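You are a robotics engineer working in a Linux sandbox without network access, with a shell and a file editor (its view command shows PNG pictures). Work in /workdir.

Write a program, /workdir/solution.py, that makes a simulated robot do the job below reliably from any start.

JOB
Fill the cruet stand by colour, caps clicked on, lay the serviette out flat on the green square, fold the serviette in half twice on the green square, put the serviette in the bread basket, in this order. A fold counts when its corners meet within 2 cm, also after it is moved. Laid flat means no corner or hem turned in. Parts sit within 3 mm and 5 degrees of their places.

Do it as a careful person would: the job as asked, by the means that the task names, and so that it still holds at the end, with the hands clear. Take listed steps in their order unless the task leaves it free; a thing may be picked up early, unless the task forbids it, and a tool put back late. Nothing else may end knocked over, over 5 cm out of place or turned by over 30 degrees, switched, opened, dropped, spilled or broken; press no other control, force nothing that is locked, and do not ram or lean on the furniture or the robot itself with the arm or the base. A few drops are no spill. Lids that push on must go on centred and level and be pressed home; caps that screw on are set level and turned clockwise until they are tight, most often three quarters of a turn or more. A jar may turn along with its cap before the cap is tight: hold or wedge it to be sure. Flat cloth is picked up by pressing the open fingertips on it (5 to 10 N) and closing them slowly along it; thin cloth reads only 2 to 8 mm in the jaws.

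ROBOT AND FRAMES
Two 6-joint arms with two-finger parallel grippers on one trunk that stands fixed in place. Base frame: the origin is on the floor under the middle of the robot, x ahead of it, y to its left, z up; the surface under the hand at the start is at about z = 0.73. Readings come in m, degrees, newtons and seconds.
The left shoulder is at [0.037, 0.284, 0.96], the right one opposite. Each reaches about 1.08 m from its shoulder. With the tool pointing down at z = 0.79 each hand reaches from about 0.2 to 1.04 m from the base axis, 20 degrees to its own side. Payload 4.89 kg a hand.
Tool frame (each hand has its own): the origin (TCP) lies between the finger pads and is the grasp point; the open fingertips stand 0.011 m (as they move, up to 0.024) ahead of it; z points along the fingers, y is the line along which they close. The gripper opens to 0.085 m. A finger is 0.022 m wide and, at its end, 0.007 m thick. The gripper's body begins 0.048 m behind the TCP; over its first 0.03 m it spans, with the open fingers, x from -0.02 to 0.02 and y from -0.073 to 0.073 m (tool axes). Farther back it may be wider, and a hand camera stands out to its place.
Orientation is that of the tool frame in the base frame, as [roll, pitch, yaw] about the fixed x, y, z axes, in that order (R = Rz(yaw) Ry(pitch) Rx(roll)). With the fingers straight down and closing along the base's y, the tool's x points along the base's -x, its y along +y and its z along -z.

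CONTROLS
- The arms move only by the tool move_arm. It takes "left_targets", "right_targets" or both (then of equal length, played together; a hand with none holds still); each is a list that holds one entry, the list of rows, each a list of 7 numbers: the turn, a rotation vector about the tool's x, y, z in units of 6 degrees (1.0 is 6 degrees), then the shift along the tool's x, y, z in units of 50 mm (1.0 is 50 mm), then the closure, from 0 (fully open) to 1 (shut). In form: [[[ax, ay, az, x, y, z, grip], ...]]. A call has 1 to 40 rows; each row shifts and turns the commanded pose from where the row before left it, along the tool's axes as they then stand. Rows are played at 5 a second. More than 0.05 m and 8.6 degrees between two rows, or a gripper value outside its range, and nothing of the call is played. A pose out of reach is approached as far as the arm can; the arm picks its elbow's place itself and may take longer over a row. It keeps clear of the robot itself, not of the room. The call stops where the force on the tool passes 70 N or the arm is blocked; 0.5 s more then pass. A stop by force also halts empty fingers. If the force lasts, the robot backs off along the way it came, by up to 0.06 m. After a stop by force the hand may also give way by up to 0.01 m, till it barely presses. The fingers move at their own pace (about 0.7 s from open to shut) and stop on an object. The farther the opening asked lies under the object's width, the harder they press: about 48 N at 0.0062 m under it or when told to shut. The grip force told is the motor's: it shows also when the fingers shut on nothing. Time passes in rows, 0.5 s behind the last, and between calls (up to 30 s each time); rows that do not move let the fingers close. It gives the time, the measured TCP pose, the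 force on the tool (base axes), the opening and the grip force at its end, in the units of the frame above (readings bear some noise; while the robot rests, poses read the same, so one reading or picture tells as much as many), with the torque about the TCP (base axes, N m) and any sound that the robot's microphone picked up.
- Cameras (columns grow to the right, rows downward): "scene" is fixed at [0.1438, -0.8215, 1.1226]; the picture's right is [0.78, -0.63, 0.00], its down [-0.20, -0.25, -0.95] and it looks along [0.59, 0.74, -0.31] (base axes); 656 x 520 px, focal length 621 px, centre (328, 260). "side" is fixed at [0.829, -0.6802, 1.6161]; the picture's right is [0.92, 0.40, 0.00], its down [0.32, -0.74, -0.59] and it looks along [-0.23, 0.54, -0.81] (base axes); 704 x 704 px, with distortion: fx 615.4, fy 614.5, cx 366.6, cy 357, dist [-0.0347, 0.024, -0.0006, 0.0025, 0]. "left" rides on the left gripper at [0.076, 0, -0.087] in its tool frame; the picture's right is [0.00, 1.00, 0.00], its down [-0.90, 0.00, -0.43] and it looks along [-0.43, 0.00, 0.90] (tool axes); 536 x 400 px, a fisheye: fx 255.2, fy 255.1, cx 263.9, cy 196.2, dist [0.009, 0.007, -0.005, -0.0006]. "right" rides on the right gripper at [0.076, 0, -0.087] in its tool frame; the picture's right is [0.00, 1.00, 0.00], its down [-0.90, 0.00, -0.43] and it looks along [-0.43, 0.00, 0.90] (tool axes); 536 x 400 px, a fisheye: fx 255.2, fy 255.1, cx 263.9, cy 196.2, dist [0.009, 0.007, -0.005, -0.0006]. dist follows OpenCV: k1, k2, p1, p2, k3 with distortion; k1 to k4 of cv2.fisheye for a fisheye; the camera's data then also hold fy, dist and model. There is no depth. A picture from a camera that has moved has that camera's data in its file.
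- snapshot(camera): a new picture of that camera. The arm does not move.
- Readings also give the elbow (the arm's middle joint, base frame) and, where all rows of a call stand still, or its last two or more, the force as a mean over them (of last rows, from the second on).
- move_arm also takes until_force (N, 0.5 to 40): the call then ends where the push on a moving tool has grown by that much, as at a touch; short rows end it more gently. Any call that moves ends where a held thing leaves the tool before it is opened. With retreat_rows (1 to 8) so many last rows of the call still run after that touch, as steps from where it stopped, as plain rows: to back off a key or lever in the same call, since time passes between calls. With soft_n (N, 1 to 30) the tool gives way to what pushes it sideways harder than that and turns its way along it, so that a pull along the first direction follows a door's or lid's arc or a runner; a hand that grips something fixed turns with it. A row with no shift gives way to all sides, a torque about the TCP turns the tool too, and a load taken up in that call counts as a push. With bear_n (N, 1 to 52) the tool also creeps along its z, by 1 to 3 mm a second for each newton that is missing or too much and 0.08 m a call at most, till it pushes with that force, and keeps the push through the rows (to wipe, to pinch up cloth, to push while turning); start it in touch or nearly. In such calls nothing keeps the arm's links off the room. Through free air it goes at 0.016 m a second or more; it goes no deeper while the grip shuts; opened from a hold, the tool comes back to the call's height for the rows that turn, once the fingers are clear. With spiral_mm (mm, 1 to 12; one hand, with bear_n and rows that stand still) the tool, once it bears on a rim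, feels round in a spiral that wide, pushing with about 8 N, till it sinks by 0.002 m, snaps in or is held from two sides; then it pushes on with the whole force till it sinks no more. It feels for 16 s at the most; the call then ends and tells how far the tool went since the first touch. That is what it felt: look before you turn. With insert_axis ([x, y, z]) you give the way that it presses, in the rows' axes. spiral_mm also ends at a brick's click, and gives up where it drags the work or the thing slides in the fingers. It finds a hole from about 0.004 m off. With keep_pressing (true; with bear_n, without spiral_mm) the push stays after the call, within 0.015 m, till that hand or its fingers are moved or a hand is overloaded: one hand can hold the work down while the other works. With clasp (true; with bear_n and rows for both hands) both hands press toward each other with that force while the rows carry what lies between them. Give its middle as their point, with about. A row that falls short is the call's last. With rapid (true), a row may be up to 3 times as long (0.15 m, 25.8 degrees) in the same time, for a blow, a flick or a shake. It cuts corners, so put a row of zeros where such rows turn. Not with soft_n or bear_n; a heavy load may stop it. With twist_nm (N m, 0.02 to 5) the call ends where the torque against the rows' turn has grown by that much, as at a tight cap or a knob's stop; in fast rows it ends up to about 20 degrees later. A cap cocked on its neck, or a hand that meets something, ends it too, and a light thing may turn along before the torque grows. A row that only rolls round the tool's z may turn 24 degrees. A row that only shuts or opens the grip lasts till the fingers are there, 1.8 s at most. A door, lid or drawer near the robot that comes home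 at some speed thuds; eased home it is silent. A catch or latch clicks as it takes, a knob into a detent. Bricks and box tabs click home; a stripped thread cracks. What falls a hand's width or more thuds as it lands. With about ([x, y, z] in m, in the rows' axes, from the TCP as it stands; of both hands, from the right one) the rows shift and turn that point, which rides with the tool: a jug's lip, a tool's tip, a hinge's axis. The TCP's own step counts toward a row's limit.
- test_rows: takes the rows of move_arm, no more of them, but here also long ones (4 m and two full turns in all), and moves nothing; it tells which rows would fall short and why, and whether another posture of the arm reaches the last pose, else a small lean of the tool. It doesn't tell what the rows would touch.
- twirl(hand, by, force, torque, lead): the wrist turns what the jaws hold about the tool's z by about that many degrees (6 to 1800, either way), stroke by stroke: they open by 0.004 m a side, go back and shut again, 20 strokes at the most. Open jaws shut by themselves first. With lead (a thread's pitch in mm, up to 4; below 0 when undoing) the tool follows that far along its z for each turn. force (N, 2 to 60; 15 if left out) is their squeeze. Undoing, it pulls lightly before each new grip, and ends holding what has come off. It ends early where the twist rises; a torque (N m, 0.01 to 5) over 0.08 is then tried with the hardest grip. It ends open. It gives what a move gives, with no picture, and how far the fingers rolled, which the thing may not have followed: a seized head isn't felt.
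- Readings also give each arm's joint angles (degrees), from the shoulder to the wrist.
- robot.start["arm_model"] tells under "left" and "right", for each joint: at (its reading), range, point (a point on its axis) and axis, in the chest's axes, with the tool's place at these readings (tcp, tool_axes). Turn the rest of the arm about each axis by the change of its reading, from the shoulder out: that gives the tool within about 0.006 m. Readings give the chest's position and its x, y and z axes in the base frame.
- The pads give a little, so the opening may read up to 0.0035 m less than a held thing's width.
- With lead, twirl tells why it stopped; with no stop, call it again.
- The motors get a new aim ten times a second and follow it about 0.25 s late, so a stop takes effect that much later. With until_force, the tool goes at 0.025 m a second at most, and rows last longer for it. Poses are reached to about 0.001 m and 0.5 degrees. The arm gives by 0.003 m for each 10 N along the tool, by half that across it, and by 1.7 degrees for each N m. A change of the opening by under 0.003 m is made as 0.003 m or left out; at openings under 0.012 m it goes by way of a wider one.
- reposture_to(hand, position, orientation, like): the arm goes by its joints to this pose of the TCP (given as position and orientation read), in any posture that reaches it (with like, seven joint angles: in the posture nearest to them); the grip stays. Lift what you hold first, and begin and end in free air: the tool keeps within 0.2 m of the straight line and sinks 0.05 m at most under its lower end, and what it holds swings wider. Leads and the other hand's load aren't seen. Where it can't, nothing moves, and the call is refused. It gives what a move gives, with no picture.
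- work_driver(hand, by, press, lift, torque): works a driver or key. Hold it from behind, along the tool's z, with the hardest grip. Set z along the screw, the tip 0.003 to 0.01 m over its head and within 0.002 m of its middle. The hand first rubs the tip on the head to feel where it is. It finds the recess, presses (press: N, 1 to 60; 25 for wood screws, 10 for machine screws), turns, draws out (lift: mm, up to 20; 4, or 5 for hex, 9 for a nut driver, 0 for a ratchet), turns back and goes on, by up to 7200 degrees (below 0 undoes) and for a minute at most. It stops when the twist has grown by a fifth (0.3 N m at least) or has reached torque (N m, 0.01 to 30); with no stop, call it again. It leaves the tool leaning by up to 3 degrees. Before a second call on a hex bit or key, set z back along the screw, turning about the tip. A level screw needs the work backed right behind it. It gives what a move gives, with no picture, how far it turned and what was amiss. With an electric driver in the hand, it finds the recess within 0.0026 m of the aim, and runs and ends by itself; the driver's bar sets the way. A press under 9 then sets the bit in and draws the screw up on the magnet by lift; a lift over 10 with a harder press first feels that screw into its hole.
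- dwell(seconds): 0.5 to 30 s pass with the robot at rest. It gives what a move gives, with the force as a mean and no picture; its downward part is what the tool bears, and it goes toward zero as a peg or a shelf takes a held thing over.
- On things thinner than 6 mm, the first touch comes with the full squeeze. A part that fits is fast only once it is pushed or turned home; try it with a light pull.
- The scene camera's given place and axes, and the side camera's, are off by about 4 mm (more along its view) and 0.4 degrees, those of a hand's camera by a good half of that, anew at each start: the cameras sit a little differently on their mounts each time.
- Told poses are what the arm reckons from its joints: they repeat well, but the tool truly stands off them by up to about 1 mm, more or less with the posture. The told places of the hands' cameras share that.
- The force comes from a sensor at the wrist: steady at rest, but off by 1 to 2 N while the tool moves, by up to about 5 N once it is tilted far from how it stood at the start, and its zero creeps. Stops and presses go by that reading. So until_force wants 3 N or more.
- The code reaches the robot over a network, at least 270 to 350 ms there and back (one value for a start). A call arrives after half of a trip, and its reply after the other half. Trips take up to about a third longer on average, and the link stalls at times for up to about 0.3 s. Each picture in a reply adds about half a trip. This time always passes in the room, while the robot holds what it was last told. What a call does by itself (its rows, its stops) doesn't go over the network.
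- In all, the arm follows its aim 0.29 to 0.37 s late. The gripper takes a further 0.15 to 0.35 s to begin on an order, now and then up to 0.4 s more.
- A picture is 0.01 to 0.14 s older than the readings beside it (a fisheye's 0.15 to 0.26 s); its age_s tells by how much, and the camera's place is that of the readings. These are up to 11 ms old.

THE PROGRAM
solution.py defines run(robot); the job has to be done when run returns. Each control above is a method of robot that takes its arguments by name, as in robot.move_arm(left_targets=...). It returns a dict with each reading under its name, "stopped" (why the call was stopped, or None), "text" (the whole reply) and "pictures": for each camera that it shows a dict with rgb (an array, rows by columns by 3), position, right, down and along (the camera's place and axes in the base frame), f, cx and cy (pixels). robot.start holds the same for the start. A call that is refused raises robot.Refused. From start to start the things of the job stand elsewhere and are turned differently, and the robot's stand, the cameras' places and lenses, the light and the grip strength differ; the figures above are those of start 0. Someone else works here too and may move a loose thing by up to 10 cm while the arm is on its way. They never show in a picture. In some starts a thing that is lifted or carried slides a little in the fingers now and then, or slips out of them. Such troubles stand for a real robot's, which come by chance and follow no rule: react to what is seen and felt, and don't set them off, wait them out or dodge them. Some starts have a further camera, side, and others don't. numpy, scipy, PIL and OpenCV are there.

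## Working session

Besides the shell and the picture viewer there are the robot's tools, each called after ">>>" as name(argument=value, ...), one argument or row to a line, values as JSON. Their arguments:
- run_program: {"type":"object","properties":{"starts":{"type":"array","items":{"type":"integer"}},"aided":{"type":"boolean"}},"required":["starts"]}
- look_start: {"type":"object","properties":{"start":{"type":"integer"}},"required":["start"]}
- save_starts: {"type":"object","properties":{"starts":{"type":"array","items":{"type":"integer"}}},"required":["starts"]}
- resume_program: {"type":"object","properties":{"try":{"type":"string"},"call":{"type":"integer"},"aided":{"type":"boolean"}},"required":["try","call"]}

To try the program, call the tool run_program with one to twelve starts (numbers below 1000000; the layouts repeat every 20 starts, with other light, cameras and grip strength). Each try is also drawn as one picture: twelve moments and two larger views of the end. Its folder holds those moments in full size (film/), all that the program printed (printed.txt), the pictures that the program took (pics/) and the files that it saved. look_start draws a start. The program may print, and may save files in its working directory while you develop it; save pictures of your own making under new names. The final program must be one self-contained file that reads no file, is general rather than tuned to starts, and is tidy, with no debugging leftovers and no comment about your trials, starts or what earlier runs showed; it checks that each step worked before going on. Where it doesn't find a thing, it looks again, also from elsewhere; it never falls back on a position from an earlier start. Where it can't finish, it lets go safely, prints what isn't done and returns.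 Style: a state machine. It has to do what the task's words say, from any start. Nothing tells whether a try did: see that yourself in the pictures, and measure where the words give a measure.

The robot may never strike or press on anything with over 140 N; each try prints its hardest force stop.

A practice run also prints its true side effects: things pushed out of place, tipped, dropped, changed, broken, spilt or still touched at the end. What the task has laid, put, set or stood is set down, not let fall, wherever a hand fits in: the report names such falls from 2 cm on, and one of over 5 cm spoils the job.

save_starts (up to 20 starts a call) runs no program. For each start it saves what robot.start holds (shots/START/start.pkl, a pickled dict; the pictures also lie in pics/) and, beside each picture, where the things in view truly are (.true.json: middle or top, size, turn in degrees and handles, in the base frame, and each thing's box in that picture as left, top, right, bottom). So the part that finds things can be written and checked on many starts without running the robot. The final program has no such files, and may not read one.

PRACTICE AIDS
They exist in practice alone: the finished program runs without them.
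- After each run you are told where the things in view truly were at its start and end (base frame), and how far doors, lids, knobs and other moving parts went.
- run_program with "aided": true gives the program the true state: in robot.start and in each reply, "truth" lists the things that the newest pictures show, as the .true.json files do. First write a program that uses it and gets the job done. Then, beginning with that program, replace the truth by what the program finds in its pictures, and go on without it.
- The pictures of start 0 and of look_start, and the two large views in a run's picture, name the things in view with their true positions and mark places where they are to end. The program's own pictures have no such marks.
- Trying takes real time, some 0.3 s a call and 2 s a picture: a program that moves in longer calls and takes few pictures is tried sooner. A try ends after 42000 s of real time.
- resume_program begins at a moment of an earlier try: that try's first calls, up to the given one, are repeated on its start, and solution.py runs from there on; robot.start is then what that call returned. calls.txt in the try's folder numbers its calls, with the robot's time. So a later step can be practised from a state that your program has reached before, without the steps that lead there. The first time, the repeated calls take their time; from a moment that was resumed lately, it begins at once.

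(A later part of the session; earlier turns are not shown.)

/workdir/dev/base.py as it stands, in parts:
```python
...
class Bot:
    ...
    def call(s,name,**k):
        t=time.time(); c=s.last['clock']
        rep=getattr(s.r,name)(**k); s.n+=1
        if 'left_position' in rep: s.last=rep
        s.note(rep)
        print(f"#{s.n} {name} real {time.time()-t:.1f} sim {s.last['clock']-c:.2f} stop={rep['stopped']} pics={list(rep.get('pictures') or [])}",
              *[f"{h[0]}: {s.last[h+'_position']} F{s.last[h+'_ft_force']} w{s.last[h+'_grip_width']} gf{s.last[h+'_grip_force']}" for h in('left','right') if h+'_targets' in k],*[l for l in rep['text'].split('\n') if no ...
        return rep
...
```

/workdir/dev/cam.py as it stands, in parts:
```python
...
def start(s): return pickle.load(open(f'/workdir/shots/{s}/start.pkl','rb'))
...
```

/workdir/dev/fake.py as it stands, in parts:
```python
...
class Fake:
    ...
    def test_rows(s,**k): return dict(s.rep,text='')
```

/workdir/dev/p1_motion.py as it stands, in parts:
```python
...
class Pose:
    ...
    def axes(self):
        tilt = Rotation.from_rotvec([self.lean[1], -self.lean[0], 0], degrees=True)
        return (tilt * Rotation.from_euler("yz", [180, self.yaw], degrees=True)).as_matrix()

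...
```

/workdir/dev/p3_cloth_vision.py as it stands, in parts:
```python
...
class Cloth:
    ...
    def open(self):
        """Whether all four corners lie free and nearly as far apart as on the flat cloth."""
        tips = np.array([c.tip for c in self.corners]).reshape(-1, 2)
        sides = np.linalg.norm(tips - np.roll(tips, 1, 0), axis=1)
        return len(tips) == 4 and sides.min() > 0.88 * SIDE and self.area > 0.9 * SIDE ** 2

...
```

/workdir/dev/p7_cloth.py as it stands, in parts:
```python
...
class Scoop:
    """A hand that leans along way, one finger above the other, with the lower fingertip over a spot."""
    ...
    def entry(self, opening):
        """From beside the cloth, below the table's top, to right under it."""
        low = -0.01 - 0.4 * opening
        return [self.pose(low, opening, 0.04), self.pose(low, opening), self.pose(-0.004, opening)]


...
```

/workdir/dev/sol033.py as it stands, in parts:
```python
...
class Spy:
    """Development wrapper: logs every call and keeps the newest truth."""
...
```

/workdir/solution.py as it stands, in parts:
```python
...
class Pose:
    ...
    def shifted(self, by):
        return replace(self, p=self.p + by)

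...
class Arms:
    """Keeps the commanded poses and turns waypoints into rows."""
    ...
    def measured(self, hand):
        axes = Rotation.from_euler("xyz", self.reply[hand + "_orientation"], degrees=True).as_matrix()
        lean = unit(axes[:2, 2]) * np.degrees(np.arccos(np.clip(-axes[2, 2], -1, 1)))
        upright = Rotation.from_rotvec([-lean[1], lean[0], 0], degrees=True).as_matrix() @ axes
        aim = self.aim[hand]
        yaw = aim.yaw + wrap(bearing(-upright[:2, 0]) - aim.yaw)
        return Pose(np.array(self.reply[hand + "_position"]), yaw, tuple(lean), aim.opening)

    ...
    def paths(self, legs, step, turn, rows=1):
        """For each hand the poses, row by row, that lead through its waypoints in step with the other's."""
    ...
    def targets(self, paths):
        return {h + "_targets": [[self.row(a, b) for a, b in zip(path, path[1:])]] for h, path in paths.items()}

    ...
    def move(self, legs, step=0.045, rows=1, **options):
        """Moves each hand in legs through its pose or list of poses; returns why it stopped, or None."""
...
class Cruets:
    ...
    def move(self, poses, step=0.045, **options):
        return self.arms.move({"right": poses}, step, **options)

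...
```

View /tmp/a.png

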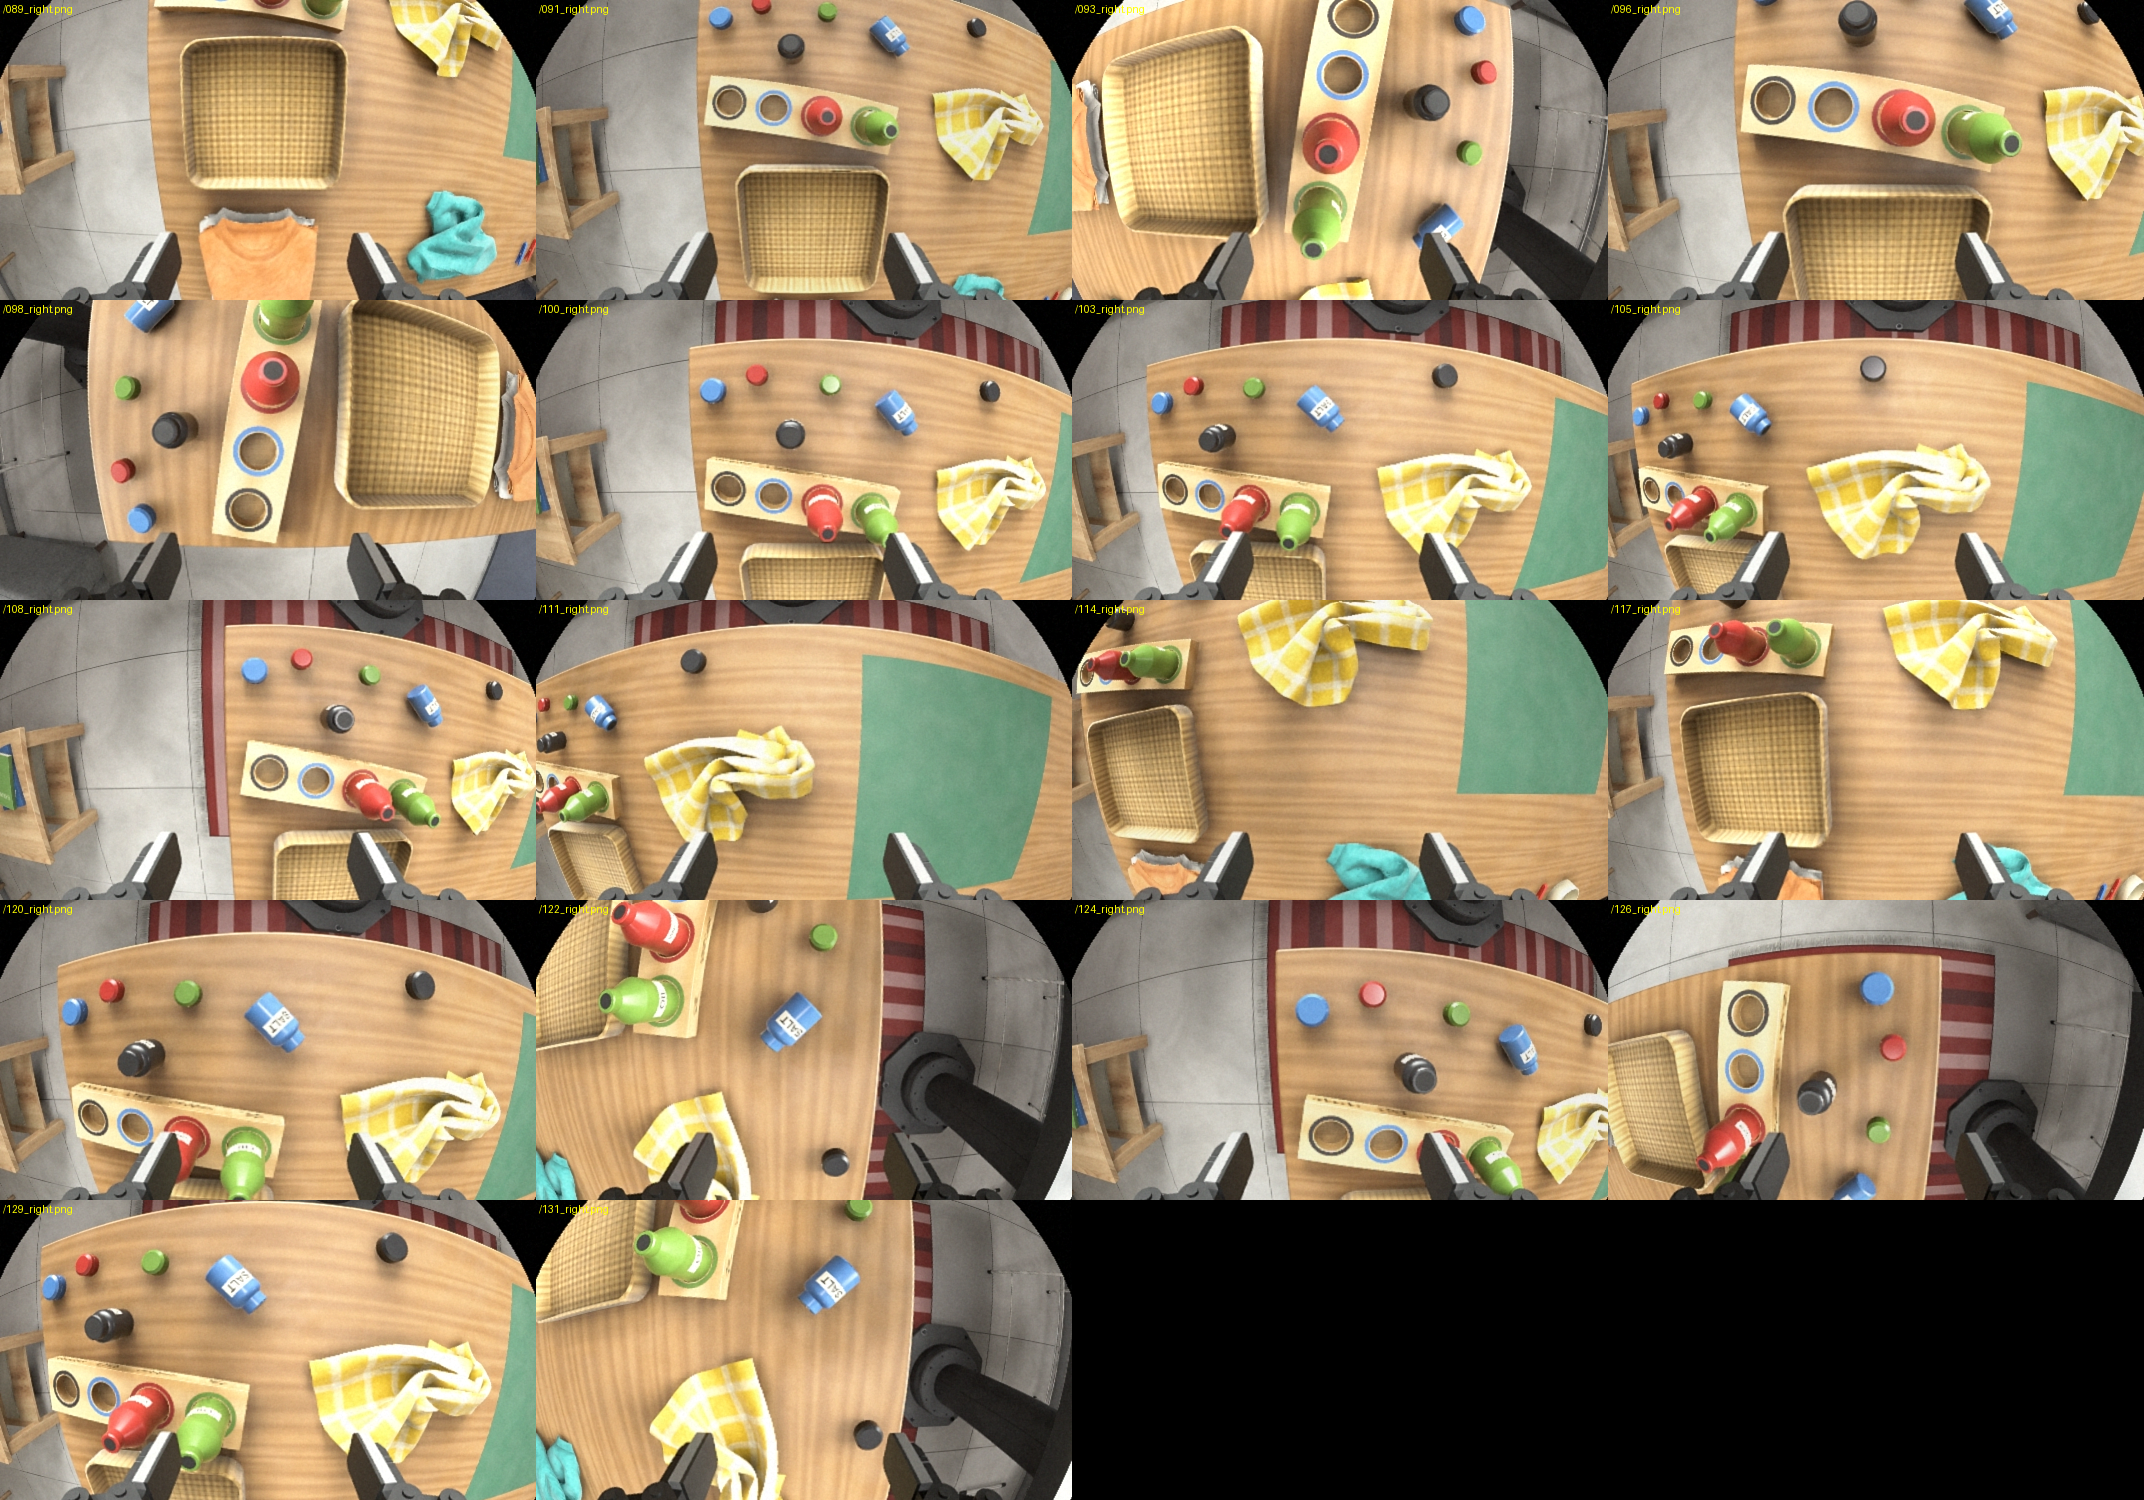

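View /workdir/runs/050_start223/film.png

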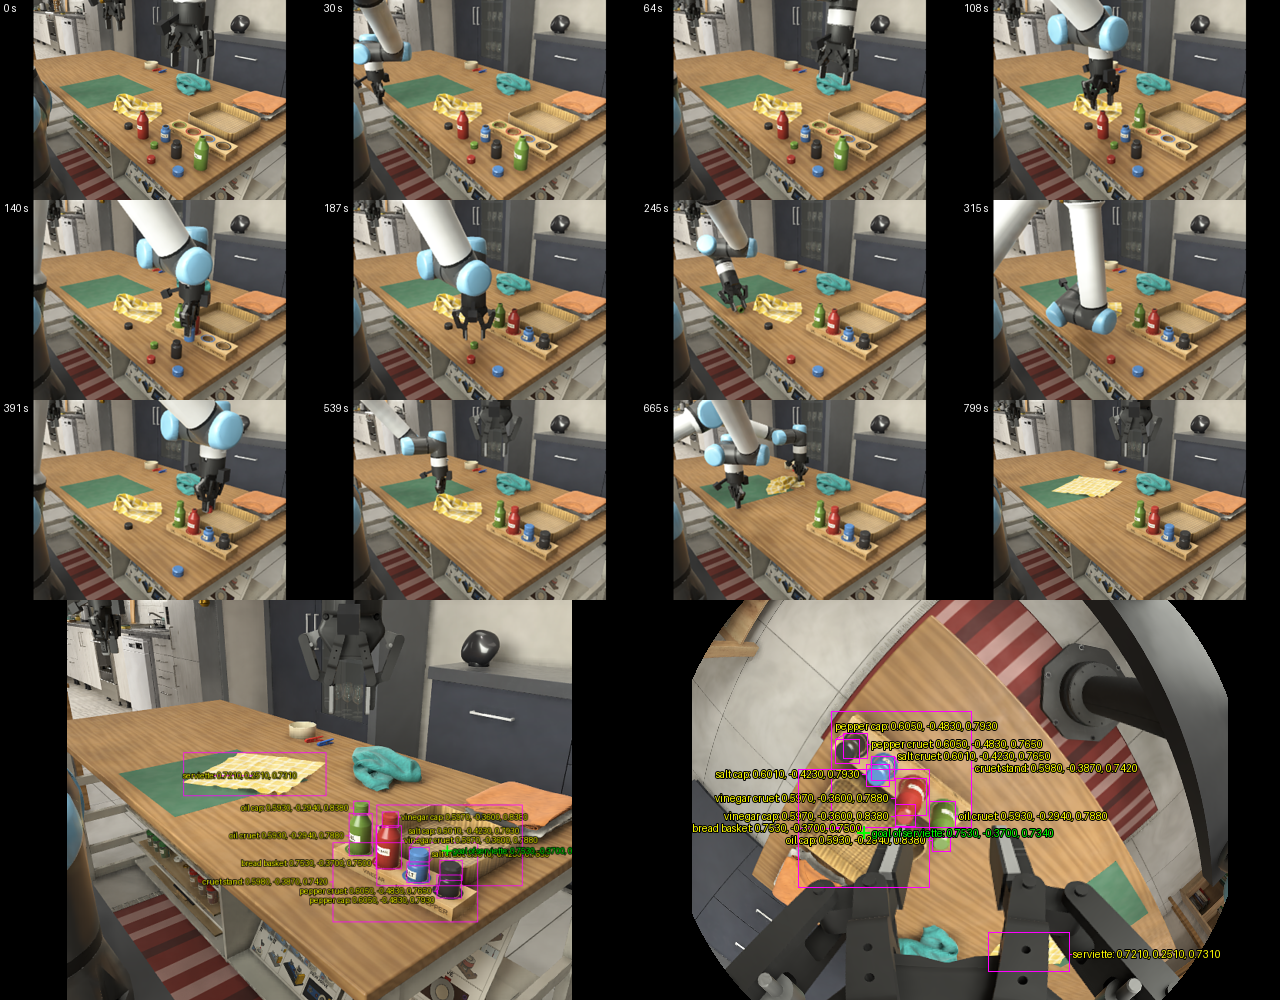

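View /workdir/runs/050_start226/film.png

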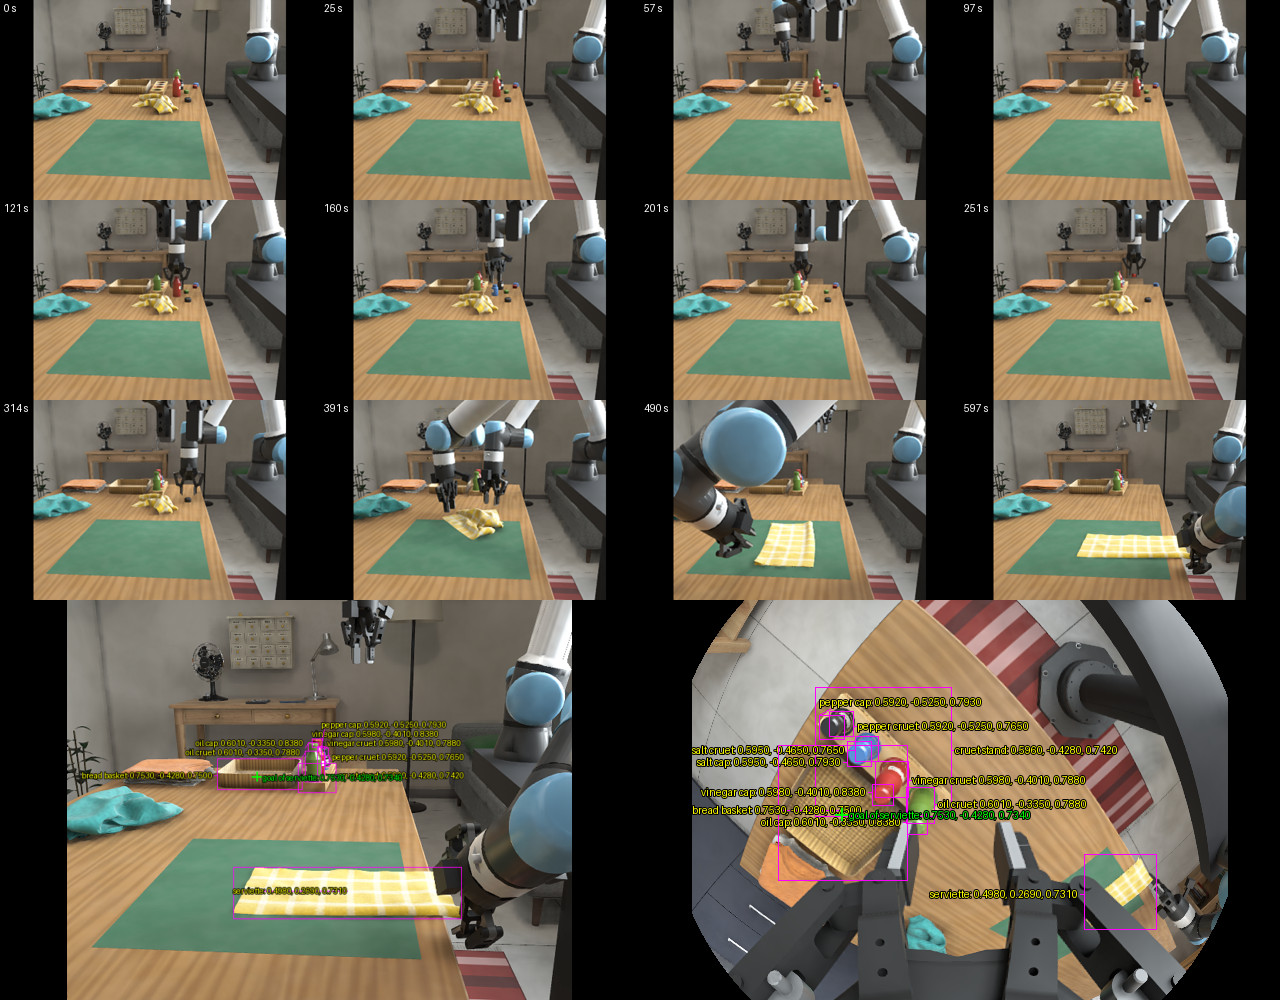

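```bash
cd /workdir; tail -45 runs/050_start226/calls.txt | tr '\n' ';'; echo; ls runs/050_start226/pics | grep png | tail -16 | tr '\n' ' '; echo; cat dev/res0.py; echo ----; cat dev/lab7.py; echo ----; cat dev/mkmounts.py; echo ---; cat dev/e20.py dev/e28.py dev/mk.sh; cat dev/mounts.py | head -5
```

```text
249 510.9 s test_rows;250 511.3 s test_rows;251 511.7 s test_rows;252 512.1 s test_rows;253 512.6 s test_rows;254 513.0 s test_rows;255 513.3 s test_rows;256 513.8 s test_rows;257 514.2 s test_rows;258 518.5 s move_arm;259 520.0 s move_arm;260 522.0 s move_arm;261 527.2 s move_arm;262 528.7 s move_arm;263 534.5 s move_arm;264 537.7 s move_arm;265 538.2 s snapshot;266 543.1 s move_arm;267 544.6 s move_arm;268 546.6 s move_arm;269 549.2 s move_arm;270 550.7 s move_arm;271 555.4 s move_arm;272 558.7 s move_arm;273 559.2 s snapshot;274 560.0 s test_rows;275 565.7 s move_arm;276 568.2 s move_arm;277 569.6 s move_arm;278 575.0 s move_arm;279 576.4 s move_arm;280 576.8 s snapshot;281 579.2 s move_arm;282 579.5 s snapshot;283 581.2 s move_arm;284 581.6 s snapshot;285 583.3 s move_arm;286 586.4 s move_arm;287 586.8 s snapshot;288 590.0 s move_arm;289 592.0 s move_arm;290 592.3 s snapshot;291 594.7 s move_arm;292 595.0 s snapshot;293 596.7 s move_arm;
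193_left.png 195_left.png 197_left.png 205_left.png 207_left.png 225_left.png 243_left.png 258_left.png 306_left.png 315_left.png 323_left.png 325_left.png 327_left.png 330_right.png 333_left.png 335_left.png 
def setup(robot):
    r=Spy(robot); job=Job(r); b=job.bench
    rep=r.snapshot(camera='scene')
    m=next((v for k,v in MOUNTS.items() if gap(k,r.truth['cruet stand']['centre'])<0.002),None)
    if m: job.eyes.mount={h:np.array(m[h]) for h in HANDS}
    else: say('no mount')
    b.green=Square(r.truth['green square']['top'][:2],0,(0.38,0.38)); b.edge=-0.23
    if 'basket' in r.truth: b.basket=Square(r.truth['basket']['top'][:2],0,(0.2,0.2))
    b.where=np.array(r.truth['serviette']['centre'][:2]); job.cruets.home={p:None for p in PARTS}
    return r,job
def state(r,tag,cam='scene'):
    if cam: r.snapshot(camera=cam)
    C=np.array(r.truth['serviette']['own_corners']); d=lambda i,j:round(np.linalg.norm(C[i]-C[j])*1e3)
    say(tag,'#%d'%r.n,corners(r),[d(i,i-1) for i in range(4)],d(0,2),d(1,3))

----
def DEBUG(*a): log('  D',*a)
def draw(cloth,tag,truth=None):
    draw.k=getattr(draw,'k',0)+1; pl=cloth.plan
    im=np.clip(pl.rgb,0,255).astype(np.uint8)[:,:,::-1].copy(); px=lambda q:tuple(map(int,((np.asarray(q)[:2]-pl.origin)/pl.cell)[::-1].round()))
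    if truth:
        for i,q in enumerate(truth['own_corners']): cv2.circle(im,px(q),3,(255,0,0),-1); cv2.putText(im,str(i),px(np.array(q[:2])+0.004),0,0.6,(255,0,0),2)
    for w in getattr(cloth,'wedges',[]):
        ok=any(w is c for c in cloth.corners)
        if ok: cv2.circle(im,px(w.tip),9,(0,0,0),2)
        elif w.match>0.55: cv2.circle(im,px(w.tip),9,(0,0,255),2)
    c=px(cloth.centre if cloth.found else pl.xy[320,320]); x0,y0=np.clip(np.array(c)-220,0,im.shape[0]-440); im=im[y0:y0+440,x0:x0+440].copy()
    cv2.putText(im,tag+(f" {truth['lies_open']}" if truth else ''),(5,428),0,1.3,(0,0,255),4); cv2.imwrite(f'look_{draw.k:02d}.png',im)
TAG=['heap']; STORY=[]
def traced(cls,**names):
    for name,letter in names.items():
        def wrap_(f,name=name,letter=letter):
            def g(s,*a,**k):
                log('DO',name,'call',s.arms.robot.n); TAG[0]=name[:7]; STORY.append(letter); return f(s,*a,**k)
            return g
        setattr(cls,name,wrap_(getattr(cls,name)))
traced(Spreader,square_up='q',tease='t',lift_and_lay='L',set_down='!',strip='p',spin='o',shake_out='H')
traced(Folder,to_edge='e',draw_back='b',fold='F',turn_half='u',corners_to_edge='c',into_basket='B')
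traced(Cruets,find_stand='S',take_stock='k',pick='.',put_back='<',take_off='^',search='y',turn_upright='T')
def corners(r): return str((np.array(r.truth['serviette']['own_corners'])*1e3).round().astype(int).tolist()).replace(' ','') if 'serviette' in r.truth else ''
_look=Bench.look
def look_(s,*a,**k):
    cl=_look(s,*a,**k); r=s.arms.robot; t=r.truth.get('serviette'); draw(cl,TAG[0],t); b=cl.box(); o=b.outside(cl.outline)
    log('LOOK',draw.k,TAG[0],'A%.4f'%cl.area,len(cl.corners),len(list(cl.hems())),'open',cl.open,'flat',cl.flat(0.008),'f2',cl.folded(2),'f4',cl.folded(4),'box',b.size.round(3),round(b.turn),round(o.min(),3),round(o.max(),3),'pic',r.n)
    if t:
        C=np.array(t['own_corners']); d=lambda i,j:round(np.linalg.norm(C[i]-C[j])*1e3); log('TRUE',t['lies_open'],t['top_z'],corners(r),'sides',[d(i,i-1) for i in range(4)],'diags',d(0,2),d(1,3))
    return cl
Bench.look=look_
_pinch=Fingers.pinch
def pinch_(s,hand,*a,**k):
    try: _pinch(s,hand,*a,**k)
    finally: log('P',hand,s.arms.width(hand))
Fingers.pinch=pinch_
_release=Fingers.release
def release_(s,*a,**k):
    r=s.arms.robot; r.snapshot(camera='scene'); log('ARCEND',corners(r)); _release(s,*a,**k)
Fingers.release=release_
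_take=Eyes.take
def take_(s,hand):
    v=_take(s,hand); r=s.arms.robot; SHOWN.append(dict(n=r.n,hand=hand,state=STATE[0],mount=s.mount[hand].tolist(),truth={k:{a:t[a] for a in('centre','yaw','tilt','foot_top_z','own_corners') if a in t} for k,t in r.truth.items() if 'cruet' in k or 'cap' in k or k in('serviette','bread basket')})); json.dump(SHOWN,open('shown.json','w')); return v
import json,traceback
SHOWN=[]; STATE=['']; Eyes.take=take_
def drive(job,state,until=None,limit=9000):
    r=job.arms.robot
    try:
        while state and state!=until:
            if time.time()-r.t0>limit: return 'TIME'
            STATE[0]=state.__name__; log('STATE',state.__name__,job.part if 'part' in state.__name__ else '','call',r.n); state=state()
        return 'ok'
    except Exception as e:
        log(traceback.format_exc()); return 'FAIL '+repr(e)
----
import json,glob,sys
M={}
for f in sorted(glob.glob(f'/workdir/runs/{sys.argv[1]}_start*/shown.json')):
    sh=json.load(open(f)); m={h:[round(x,5) for x in [e for e in sh if e['hand']==h][-1]['mount']] for h in('left','right')}
    M[tuple([e for e in sh if 'cruet stand' in e['truth']][-1]['truth']['cruet stand']['centre'][:2])]=m
open('/workdir/dev/mounts.py','w').write('MOUNTS='+repr(M)+'\n')
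---
def run(robot):
    r=Spy(robot); job=Job(r); res=drive(job,job.survey,limit=LIMIT)
    if res=='ok':
        for h in HANDS: job.arms.park(h)
    t=r.truth.get('serviette'); C=np.array(t['own_corners'])
    print(res,'layers',job.layers,'spread',round(max(np.linalg.norm(a-b) for a in C for b in C)*1e3),''.join(STORY),round(r.clock),round(time.time()-r.t0))
LIMIT=7200
def run(robot):
    r=Spy(robot); job=Job(r); job.cruets.missing=lambda:[]
    res=drive(job,job.survey,until=job.find_stand); job.bench.find_basket(); res=drive(job,job.check_cloth,limit=LIMIT)
    if res=='ok':
        for h in HANDS: job.arms.park(h)
    t=r.truth.get('serviette'); C=np.array(t['own_corners'])
    print(res,'layers',job.layers,'spread',round(max(np.linalg.norm(a-b) for a in C for b in C)*1e3),''.join(STORY),round(r.clock),round(time.time()-r.t0))
LIMIT=4800
#!/bin/bash
cd /workdir; cat dev/p0_head.py dev/p1_motion.py dev/p2_vision.py dev/p3_cloth_vision.py dev/p4_green.py dev/p5_parts.py dev/p6_cruets.py dev/p7_cloth.py dev/p8_job.py dev/spy.py "$@" > solution.py
MOUNTS={(0.697, -0.539): {'left': [-0.00011, -0.0015, 6e-05, -0.00156, 0.00017, 0.00048], 'right': [0.00138, 0.00125, -0.00023, -0.00083, 0.00047, -0.00138]}, (0.591, -0.396): {'left': [-0.00129, 0.00018, -0.00135, 0.00039, 0.00038, 0.00082], 'right': [-0.00308, -0.00037, -0.00016, -0.00144, -0.0004, -5e-05]}, (0.603, -0.344): {'left': [0.00012, -0.00069, 0.00189, -0.001, 0.00036, -0.00089], 'right': [-0.00141, 0.00584, -0.00058, 0.00154, 0.0, -0.00022]}, (0.702, -0.416): {'left': [5e-05, 0.0003, -6e-05, -0.00022, -0.00019, 0.00114], 'right': [0.00143, 0.00565, 0.0012, -0.0016, -0.00025, 0.00146]}, (0.643, -0.407): {'left': [0.0, 0.0, 0.0, 0.0, 0.0, 0.0], 'right': [-0.00178, 0.00637, -0.00062, 0.00112, 0.0012, -0.00237]}, (0.697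, -0.385): {'left': [0.00197, -0.00225, -0.00103, 0.00021, 0.00013, -0.00067], 'right': [-0.0027, 0.00067, 0.00011, -0.00092, -0.0017, 0.00017]}, (0.654, -0.422): {'left': [0.0, 0.0, 0.0, 0.0, 0.0, 0.0], 'right': [0.00041, 0.0055, 0.0011, -0.00172, -0.00257, 0.00233]}, (0.587, -0.369): {'left': [0.00198, -0.00147, 0.00075, -0.00049, 0.00143, -0.00139], 'right': [-0.00341, 0.00136, -0.00087, 0.00016, 0.0032, 0.00066]}, (0.571, -0.478): {'left': [-0.00422, -0.00031, -0.00103, 0.00344, 0.00209, 0.00338], 'right': [0.00066, 0.00687, -0.00111, 0.00212, -0.00196, -0.00145]}, (0.593, -0.423): {'left': [-0.00118, -0.00116, -0.00033, 0.00036, -0.0008, 0.0006], 'right': [-0.00155, 0.00274, -0.00149, -0.00061, -0.00034, 0.00394]}, (0.586, -0.309): {'left': [0.00242, -0.00095, 0.00406, -0.00035, -0.00116, -0.00179], 'right': [0.00016, 0.00173, -0.00075, 0.0002, -0.00086, -0.0005]}, (0.599, -0.437): {'left': [-0.00199, 0.00225, 0.00077, 0.00042, 0.00146, 0.00331], 'right': [0.00297, 0.00012, -7e-05, 9e-05, 0.00279, 0.00171]}}
```

```bash
cd /workdir; for f in $(ls runs/050_start226/pics/*left.json | tail -10); do echo $f $(cut -c1-150 $f); done; python - <<'E'
from PIL import Image, ImageDraw
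import glob
fs=sorted(glob.glob('runs/050_start226/pics/*.png'))[-12:]
W=Image.new('RGB',(536*4,400*3))
for i,f in enumerate(fs):
    im=Image.open(f).convert('RGB')
    ImageDraw.Draw(im).text((3,3),f[-14:],fill=(255,255,0))
    W.paste(im,(536*(i%4),400*(i//4)))
W.resize((1608,900)).save('/tmp/a.png')
E
```

```text
runs/050_start226/pics/225_left.json {"position": [0.5785, 0.2492, 1.1692], "right": [0.0003, 1.0, 0.0019], "down": [0.9475, -0.0009, 0.3197], "along": [0.3197, 0.0018, -0.9475], "f": 255
runs/050_start226/pics/243_left.json {"position": [0.4942, 0.249, 1.1696], "right": [-0.0003, 1.0, 0.0012], "down": [0.9491, -0.0001, 0.3148], "along": [0.3149, 0.0013, -0.9491], "f": 255
runs/050_start226/pics/258_left.json {"position": [0.5698, 0.2456, 1.1686], "right": [0.0009, 1.0, 0.0024], "down": [0.9481, -0.0017, 0.3178], "along": [0.3178, 0.0019, -0.9481], "f": 255
runs/050_start226/pics/306_left.json {"position": [0.56, 0.2659, 1.17], "right": [0.0021, 1.0, -0.0004], "down": [0.9496, -0.0018, 0.3137], "along": [0.3137, -0.001, -0.9496], "f": 255.2,
runs/050_start226/pics/315_left.json {"position": [0.4949, 0.2664, 1.1697], "right": [0.0024, 1.0, -0.0029], "down": [0.949, -0.0014, 0.3153], "along": [0.3153, -0.0036, -0.949], "f": 255
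runs/050_start226/pics/323_left.json {"position": [0.2665, 0.366, 0.8032], "right": [-0.1285, 0.6015, -0.7885], "down": [0.8145, 0.5176, 0.2621], "along": [0.5658, -0.6085, -0.5564], "f":
runs/050_start226/pics/325_left.json {"position": [0.2665, 0.366, 0.8032], "right": [-0.1285, 0.6015, -0.7885], "down": [0.8145, 0.5176, 0.2622], "along": [0.5659, -0.6085, -0.5563], "f":
runs/050_start226/pics/327_left.json {"position": [0.2665, 0.366, 0.8032], "right": [-0.1285, 0.6015, -0.7885], "down": [0.8145, 0.5176, 0.2622], "along": [0.5659, -0.6085, -0.5563], "f":
runs/050_start226/pics/333_left.json {"position": [0.2665, 0.3661, 0.8032], "right": [-0.1285, 0.6015, -0.7885], "down": [0.8144, 0.5177, 0.2623], "along": [0.566, -0.6084, -0.5563], "f":
runs/050_start226/pics/335_left.json {"position": [0.2665, 0.3661, 0.8032], "right": [-0.1285, 0.6015, -0.7885], "down": [0.8144, 0.5177, 0.2623], "along": [0.566, -0.6084, -0.5563], "f":
```

View /tmp/a.png

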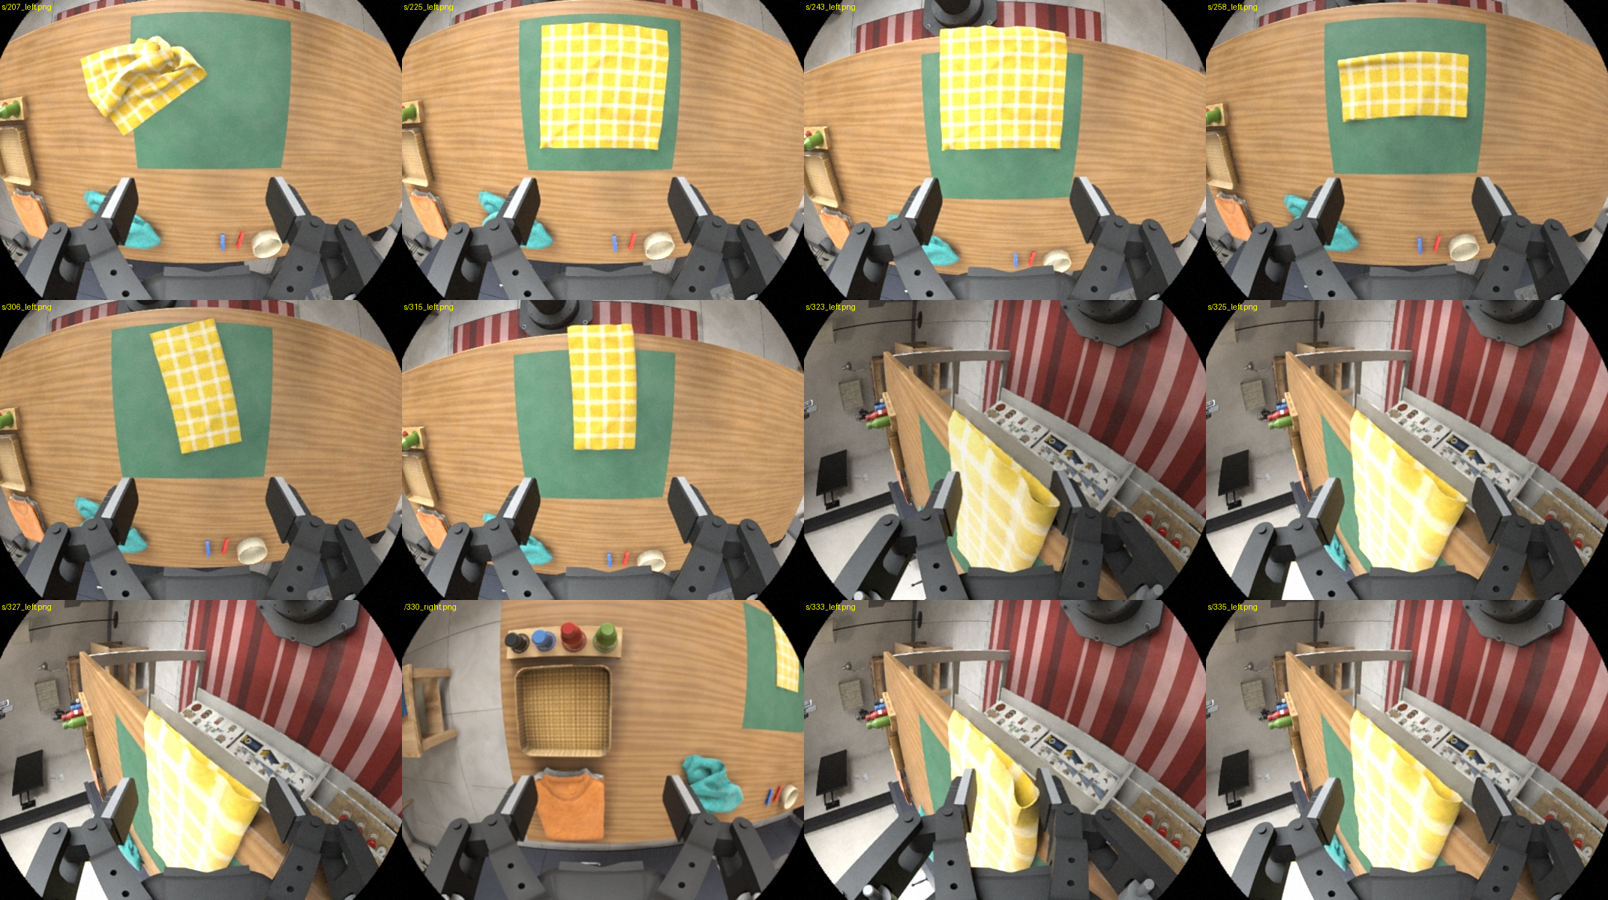

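```bash
cd /workdir; cat > /tmp/p.py <<'E'
import json,sys; sys.path.insert(0,'/workdir')
import numpy as np, solution as S
j=json.load(open('runs/050_start226/pics/323_left.json'))
C=np.array([j[k] for k in('right','down','along')]).T
T=np.array([[0,1,0],[-0.9,0,-0.43],[-0.43,0,0.9]]).T; T=S.Rotation.from_matrix(T).as_matrix()
R=C@T.T; p=np.array(j['position'])-R@S.CAMERA_AT
print(p,R.round(3))
for sl in (12,6):
  sc=S.Scoop(np.array([0.37-0.016,0.345-0.021]),-(90-sl),0,52)
  for e in sc.entry(0.06): print(sl,e.p.round(4),e.axes[:,2].round(3),e.axes[:,1].round(3))
import pickle
st=pickle.load(open('shots/6/start.pkl','rb')); print(st['arm_model']['left'])
E
python /tmp/p.py; grep -h "blocked\|STOP\|stopped" runs/04[5-9]*/log.txt | sed 's/[-0-9.]\+//g' | cut -c1-160 | sort | uniq -c | sort -rn | head -20; cat dev/spy.py
```

```text
[0.35475919 0.31437729 0.74943593] [[-0.979 -0.129  0.159]
 [-0.205  0.602 -0.772]
 [ 0.003 -0.789 -0.615]]
12 [0.3465 0.3591 0.7309] [ 0.164 -0.771 -0.616] [-0.128  0.602 -0.788]
12 [0.3549 0.32   0.7309] [ 0.164 -0.771 -0.616] [-0.128  0.602 -0.788]
12 [0.3549 0.32   0.7609] [ 0.164 -0.771 -0.616] [-0.128  0.602 -0.788]
6 [0.3502 0.3597 0.7309] [ 0.082 -0.784 -0.616] [-0.064  0.612 -0.788]
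6 [0.3544 0.3199 0.7309] [ 0.082 -0.784 -0.616] [-0.064  0.612 -0.788]
6 [0.3544 0.3199 0.7609] [ 0.082 -0.784 -0.616] [-0.064  0.612 -0.788]
{'at': [29.55, 24.18, 0.0, 81.86, 106.11, 89.98, 29.6], 'range': [[-170.0, 170.0], [-95.0, 112.0], [0.0, 0.0], [2.0, 164.0], [-66.0, 273.0], [-170.0, 170.0], [-175.0, 175.0]], 'point': [[0.06, 0.42, 0.0], [-0.008, 0.2999, 0.0], [-0.008, 0.2999, 0.0], [0.208, 0.3281, 0.3877], [0.5358, 0.1423, 0.2794], [0.4731, 0.0318, 0.2794], [0.5602, -0.0176, 0.1796]], 'axis': [[0.0, 0.0, -1.0], [0.4931, 0.87, 0.0], [0.0, 0.0, 0.0], [0.4931, 0.87, 0.0], [-0.4931, -0.87, 0.0], [0.87, -0.4931, 0.0013], [-0.001, 0.001, 1.0]], 'slides': [False, False, False, False, False, False, False], 'tcp': [0.5604, -0.0178, 0.0375], 'tool_axes': [[-1.0, -0.001, -0.001], [-0.001, 1.0, -0.001], [0.001, -0.001, -1.0]]}
    172 # t c mv {'until_force': } stopped in row  (right hand): touch R[, , ] F[, , ] w
     19 # t c mv {'until_force': } stopped in row  (right hand): touch L[, , ] F[, , ] w R[, , ] F[, , ] w
     15 # t c mv {'until_force': } stopped in row  (left hand): touch L[, , ] F[, , ] w R[, , ] F[, , ] w
      7 # t c mv {'bear_n': , 'spiral_mm': } stopped in row  (right hand): it sank and bears again, or is held from two sides; the commanded pose is now the measured on
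      5 # t c mv  stopped in row  (right hand): the held thing left the tool; the commanded pose is now the measured one R[, , ] F[, , ] w
      3 # t c mv {'until_force': } stopped in row  (right hand): touch R[, , ] F[, , ] w hardest press of base, trunk or arm so far:  N stops so far: 
      2 # t c mv  stopped in row  (right hand): the arm was blocked (forearm on something outside); the commanded pose is now the measured one R[, , ] F[, , ] w the rig
      1 # t c mv {'until_force': } stopped in row  (right hand): touch R[, , ] F[, , ] w hardest press of base, trunk or arm so far:  N
      1 # t c mv {'until_force': } stopped in row  (left hand): the held thing left the tool; the commanded pose is now the measured one L[, , ] F[, , ] w R[, , ] F[, ,
import time
LOG=open('log.txt','w')
def log(*a): print(*a,file=LOG,flush=True)
def say(*a): print(*a,flush=True); log(*a)
class Spy:
    """Development wrapper: logs every call and keeps the newest truth."""
    def __init__(s,robot):
        s.r=robot; s.start=robot.start; s.Refused=robot.Refused; s.n=0; s.truth={}; s.note(robot.start); s.t0=time.time(); s.clock=robot.start['clock']
    def note(s,rep):
        for t in rep.get('truth') or []: s.truth[t['name']]=t
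    def __getattr__(s,name):
        def f(**k):
            rep=getattr(s.r,name)(**k); s.last=rep; s.n+=1; s.note(rep); c=rep.get('clock',s.clock)
            opts={a:b for a,b in k.items() if not a.endswith('_targets')}
            st=(rep.get('stopped') or '').replace('the force on the tool changed by as much as was asked; the commanded pose now lies on the row\'s line, as far along as the tool got','touch')
            log(f"#{s.n} t{time.time()-s.t0:.0f} c{c:.1f} {name if name!='move_arm' else 'mv'} {opts or ''} {st}",
              *[f"{h[0].upper()}{rep[h+'_position']} F{rep[h+'_ft_force']} w{rep[h+'_grip_width']}" for h in('left','right') if h+'_targets' in k and h+'_position' in rep],
              *[l for l in rep['text'].split('\n') if not l.startswith(('clock','left_','right_','left joints','right joints','chest','stopped','taken'))])
            s.clock=c
            return rep
        return f
```

```bash
cd /workdir; cp solution.py dev/tidy050.py; cat > dev/e31.py <<'E'
def run(robot):
    print(robot.start['text']); r=Spy(robot); arms=Arms(r)
    arms.aim['left']=replace(arms.measured('left'),yaw=arms.aim['left'].yaw)
    print(arms.aim)
    for by in ((0,0,-0.018),(0,0,0.03),(-0.02,0,0),(0,0.03,0),(0,0,0.05)):
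        print('BY',by,r.test_rows(**arms.targets(arms.paths({'left':arms.aim['left'].shifted(np.array(by))},0.012,8)))['text'][:600])
        arms.move({'left':arms.aim['left'].shifted(np.array(by))},0.012)
        print('   ',arms.reply['stopped'],arms.reply['left_position'],arms.reply['left_ft_force'],arms.reply['left_joint angles'],arms.reply['left_elbow'])
        print([l for l in arms.reply['text'].split('\n') if not l.startswith(('clock','left_','right_','left joints','right joints','chest','stopped','taken'))])
E
dev/mk.sh dev/lab7.py dev/e31.py
```

```text
(no output)
```

>>> resume_program(
  try="050_start226",
  call=276,
  aided=true,
)

```text
start 226: the program ran to its end; ended at 579 s after 10 calls; force stops 0; side effects: cr serviette is still touched; picture: runs/051_start226/film.png
truly, at the start (base frame, m): cruet stand middle [0.595, -0.428, 0.742], turned -93.0 degrees; oil cruet middle [0.502, -0.518, 0.78], turned 84.0 degrees; vinegar cruet middle [0.5, -0.297, 0.78], turned -91.0 degrees; salt cruet middle [0.506, -0.378, 0.757], turned 110.0 degrees; pepper cruet middle [0.482, -0.454, 0.757], turned -108.0 degrees; oil cap middle [0.45, -0.362, 0.739], turned -65.0 degrees; vinegar cap middle [0.4, -0.486, 0.739], turned 48.0 degrees; salt cap middle [0.392, -0.54, 0.739], turned -14.0 degrees; pepper cap middle [0.446, -0.202, 0.739], turned 38.0 degrees; serviette middle [0.571, -0.112, 0.746], its own corners [[0.562, -0.04, 0.73], [0.495, -0.11, 0.731], [0.567, -0.246, 0.731], [0.692, -0.115, 0.731]], 34% lying open; green square top [0.6, 0.25, 0.73], turned -90.0 degrees; basket top [0.753, -0.428, 0.734], turned -91.0 degrees; bread basket middle [0.753, -0.428, 0.75], turned -91.0 degrees
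truly, at the end (base frame, m): cruet stand middle [0.596, -0.428, 0.742], turned -93.0 degrees; oil cruet middle [0.601, -0.335, 0.788], turned 81.0 degrees; vinegar cruet middle [0.598, -0.401, 0.788], turned -93.0 degrees; salt cruet middle [0.595, -0.465, 0.765], turned 56.0 degrees; pepper cruet middle [0.592, -0.525, 0.765], turned -111.0 degrees; oil cap middle [0.601, -0.335, 0.838], turned -67.0 degrees; vinegar cap middle [0.598, -0.401, 0.838], turned 46.0 degrees; salt cap middle [0.595, -0.465, 0.793], turned -17.0 degrees; pepper cap middle [0.592, -0.525, 0.793], turned 33.0 degrees; serviette middle [0.498, 0.269, 0.731], its own corners [[0.644, 0.201, 0.735], [0.352, 0.198, 0.74], [0.352, 0.192, 0.741], [0.646, 0.203, 0.731]], 50% lying open; green square top [0.6, 0.25, 0.73], turned -90.0 degrees; basket top [0.753, -0.428, 0.734], turned -91.0 degrees
ar as the arm can: row 7 (row 7: the arm would meet the robot's body; short by 0.009 m and 0.0 degrees)
right_position: [0.3545, 0.2163, 0.7608]
right_orientation: [-127.9, 0.4, -12.0]
right_ft_force: [-0.8, -1.7, -0.2]
right_wrist_torque: [0.15, -0.06, -0.1]
right_grip_width: 0.0596
right_grip_force: 0.1
right_joint angles: [45.3, 52.8, 0.0, 113.5, 213.5, 64.5, -111.3]
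right_elbow: [0.293, -0.1739, 1.2171]
left joints allow a turn about the tool's z of: [120.0, -220.0]
right joints allow a turn about the tool's z of: [280.0, -60.0]
chest position: [0.0001, -0.0, 0.9599]
chest axes: [[1.0, 0.0, 0.0], [0.0, 1.0, 0.0], [0.0, 0.0, 1.0]]
{'left': Pose(p=array([0.3542, 0.3145, 0.7498]), yaw=11.848773268292348, lean=(np.float64(10.564389981602464), np.float64(-50.91562387950864)), opening=0.0605), 'right': Pose(p=array([0.3545, 0.2163, 0.7608]), yaw=167.80447407337124, lean=(np.float64(10.55529980662453), np.float64(51.0206713720572)), opening=0.0596)}
BY (0, 0, -0.018) every row is in reach
    None [0.3546, 0.3148, 0.7317] [1.6, 0.2, 1.7] [-47.6, 30.0, 0.0, 158.8, 151.9, 50.3, -49.5] [0.2092, 0.572, 1.328]
[]
BY (0, 0, 0.03) left hand would fall short: row 2, 3 (row 2: the arm would meet the robot's body; short by 0.004 m and 0.0 degrees; no clear posture reaches the last pose from here; it does with the tool turned by [-15.0, -3.0, 0.0] degrees about the base axes)
    None [0.3543, 0.3144, 0.7478] [1.8, 0.2, 1.3] [-47.6, 24.0, 0.0, 159.0, 146.2, 50.3, -49.4] [0.182, 0.5432, 1.348]
["left hand out of reach, approached as far as the arm can: row 2 (row 2: the arm would meet the robot's body; short by 0.004 m and 0.0 degrees)"]
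BY (-0.02, 0, 0) left hand would fall short: row 1, 2 (row 1: the arm would meet the robot's body; short by 0.01 m and 0.0 degrees; no clear posture reaches the last pose from here; it does with the tool turned by [-15.0, -3.0, 0.0] degrees about the base axes)
    None [0.3545, 0.3145, 0.7478] [1.6, 0.2, 1.1] [-47.6, 24.0, 0.0, 159.0, 146.1, 50.3, -49.5] [0.182, 0.5432, 1.348]
["left hand out of reach, approached as far as the arm can: row 1 (row 1: the arm would meet the robot's body; short by 0.01 m and 0.0 degrees)"]
BY (0, 0.03, 0) every row is in reach
    None [0.3543, 0.3444, 0.7487] [1.6, -0.4, 1.9] [-52.3, 22.3, 0.0, 156.8, 139.3, 53.2, -54.2] [0.1638, 0.543, 1.3529]
[]
BY (0, 0, 0.05) every row is in reach
    None [0.354, 0.3442, 0.7986] [1.8, -0.1, 1.0] [-52.3, 5.6, 0.0, 155.7, 121.6, 53.2, -54.1] [0.0911, 0.4481, 1.383]
[]
```

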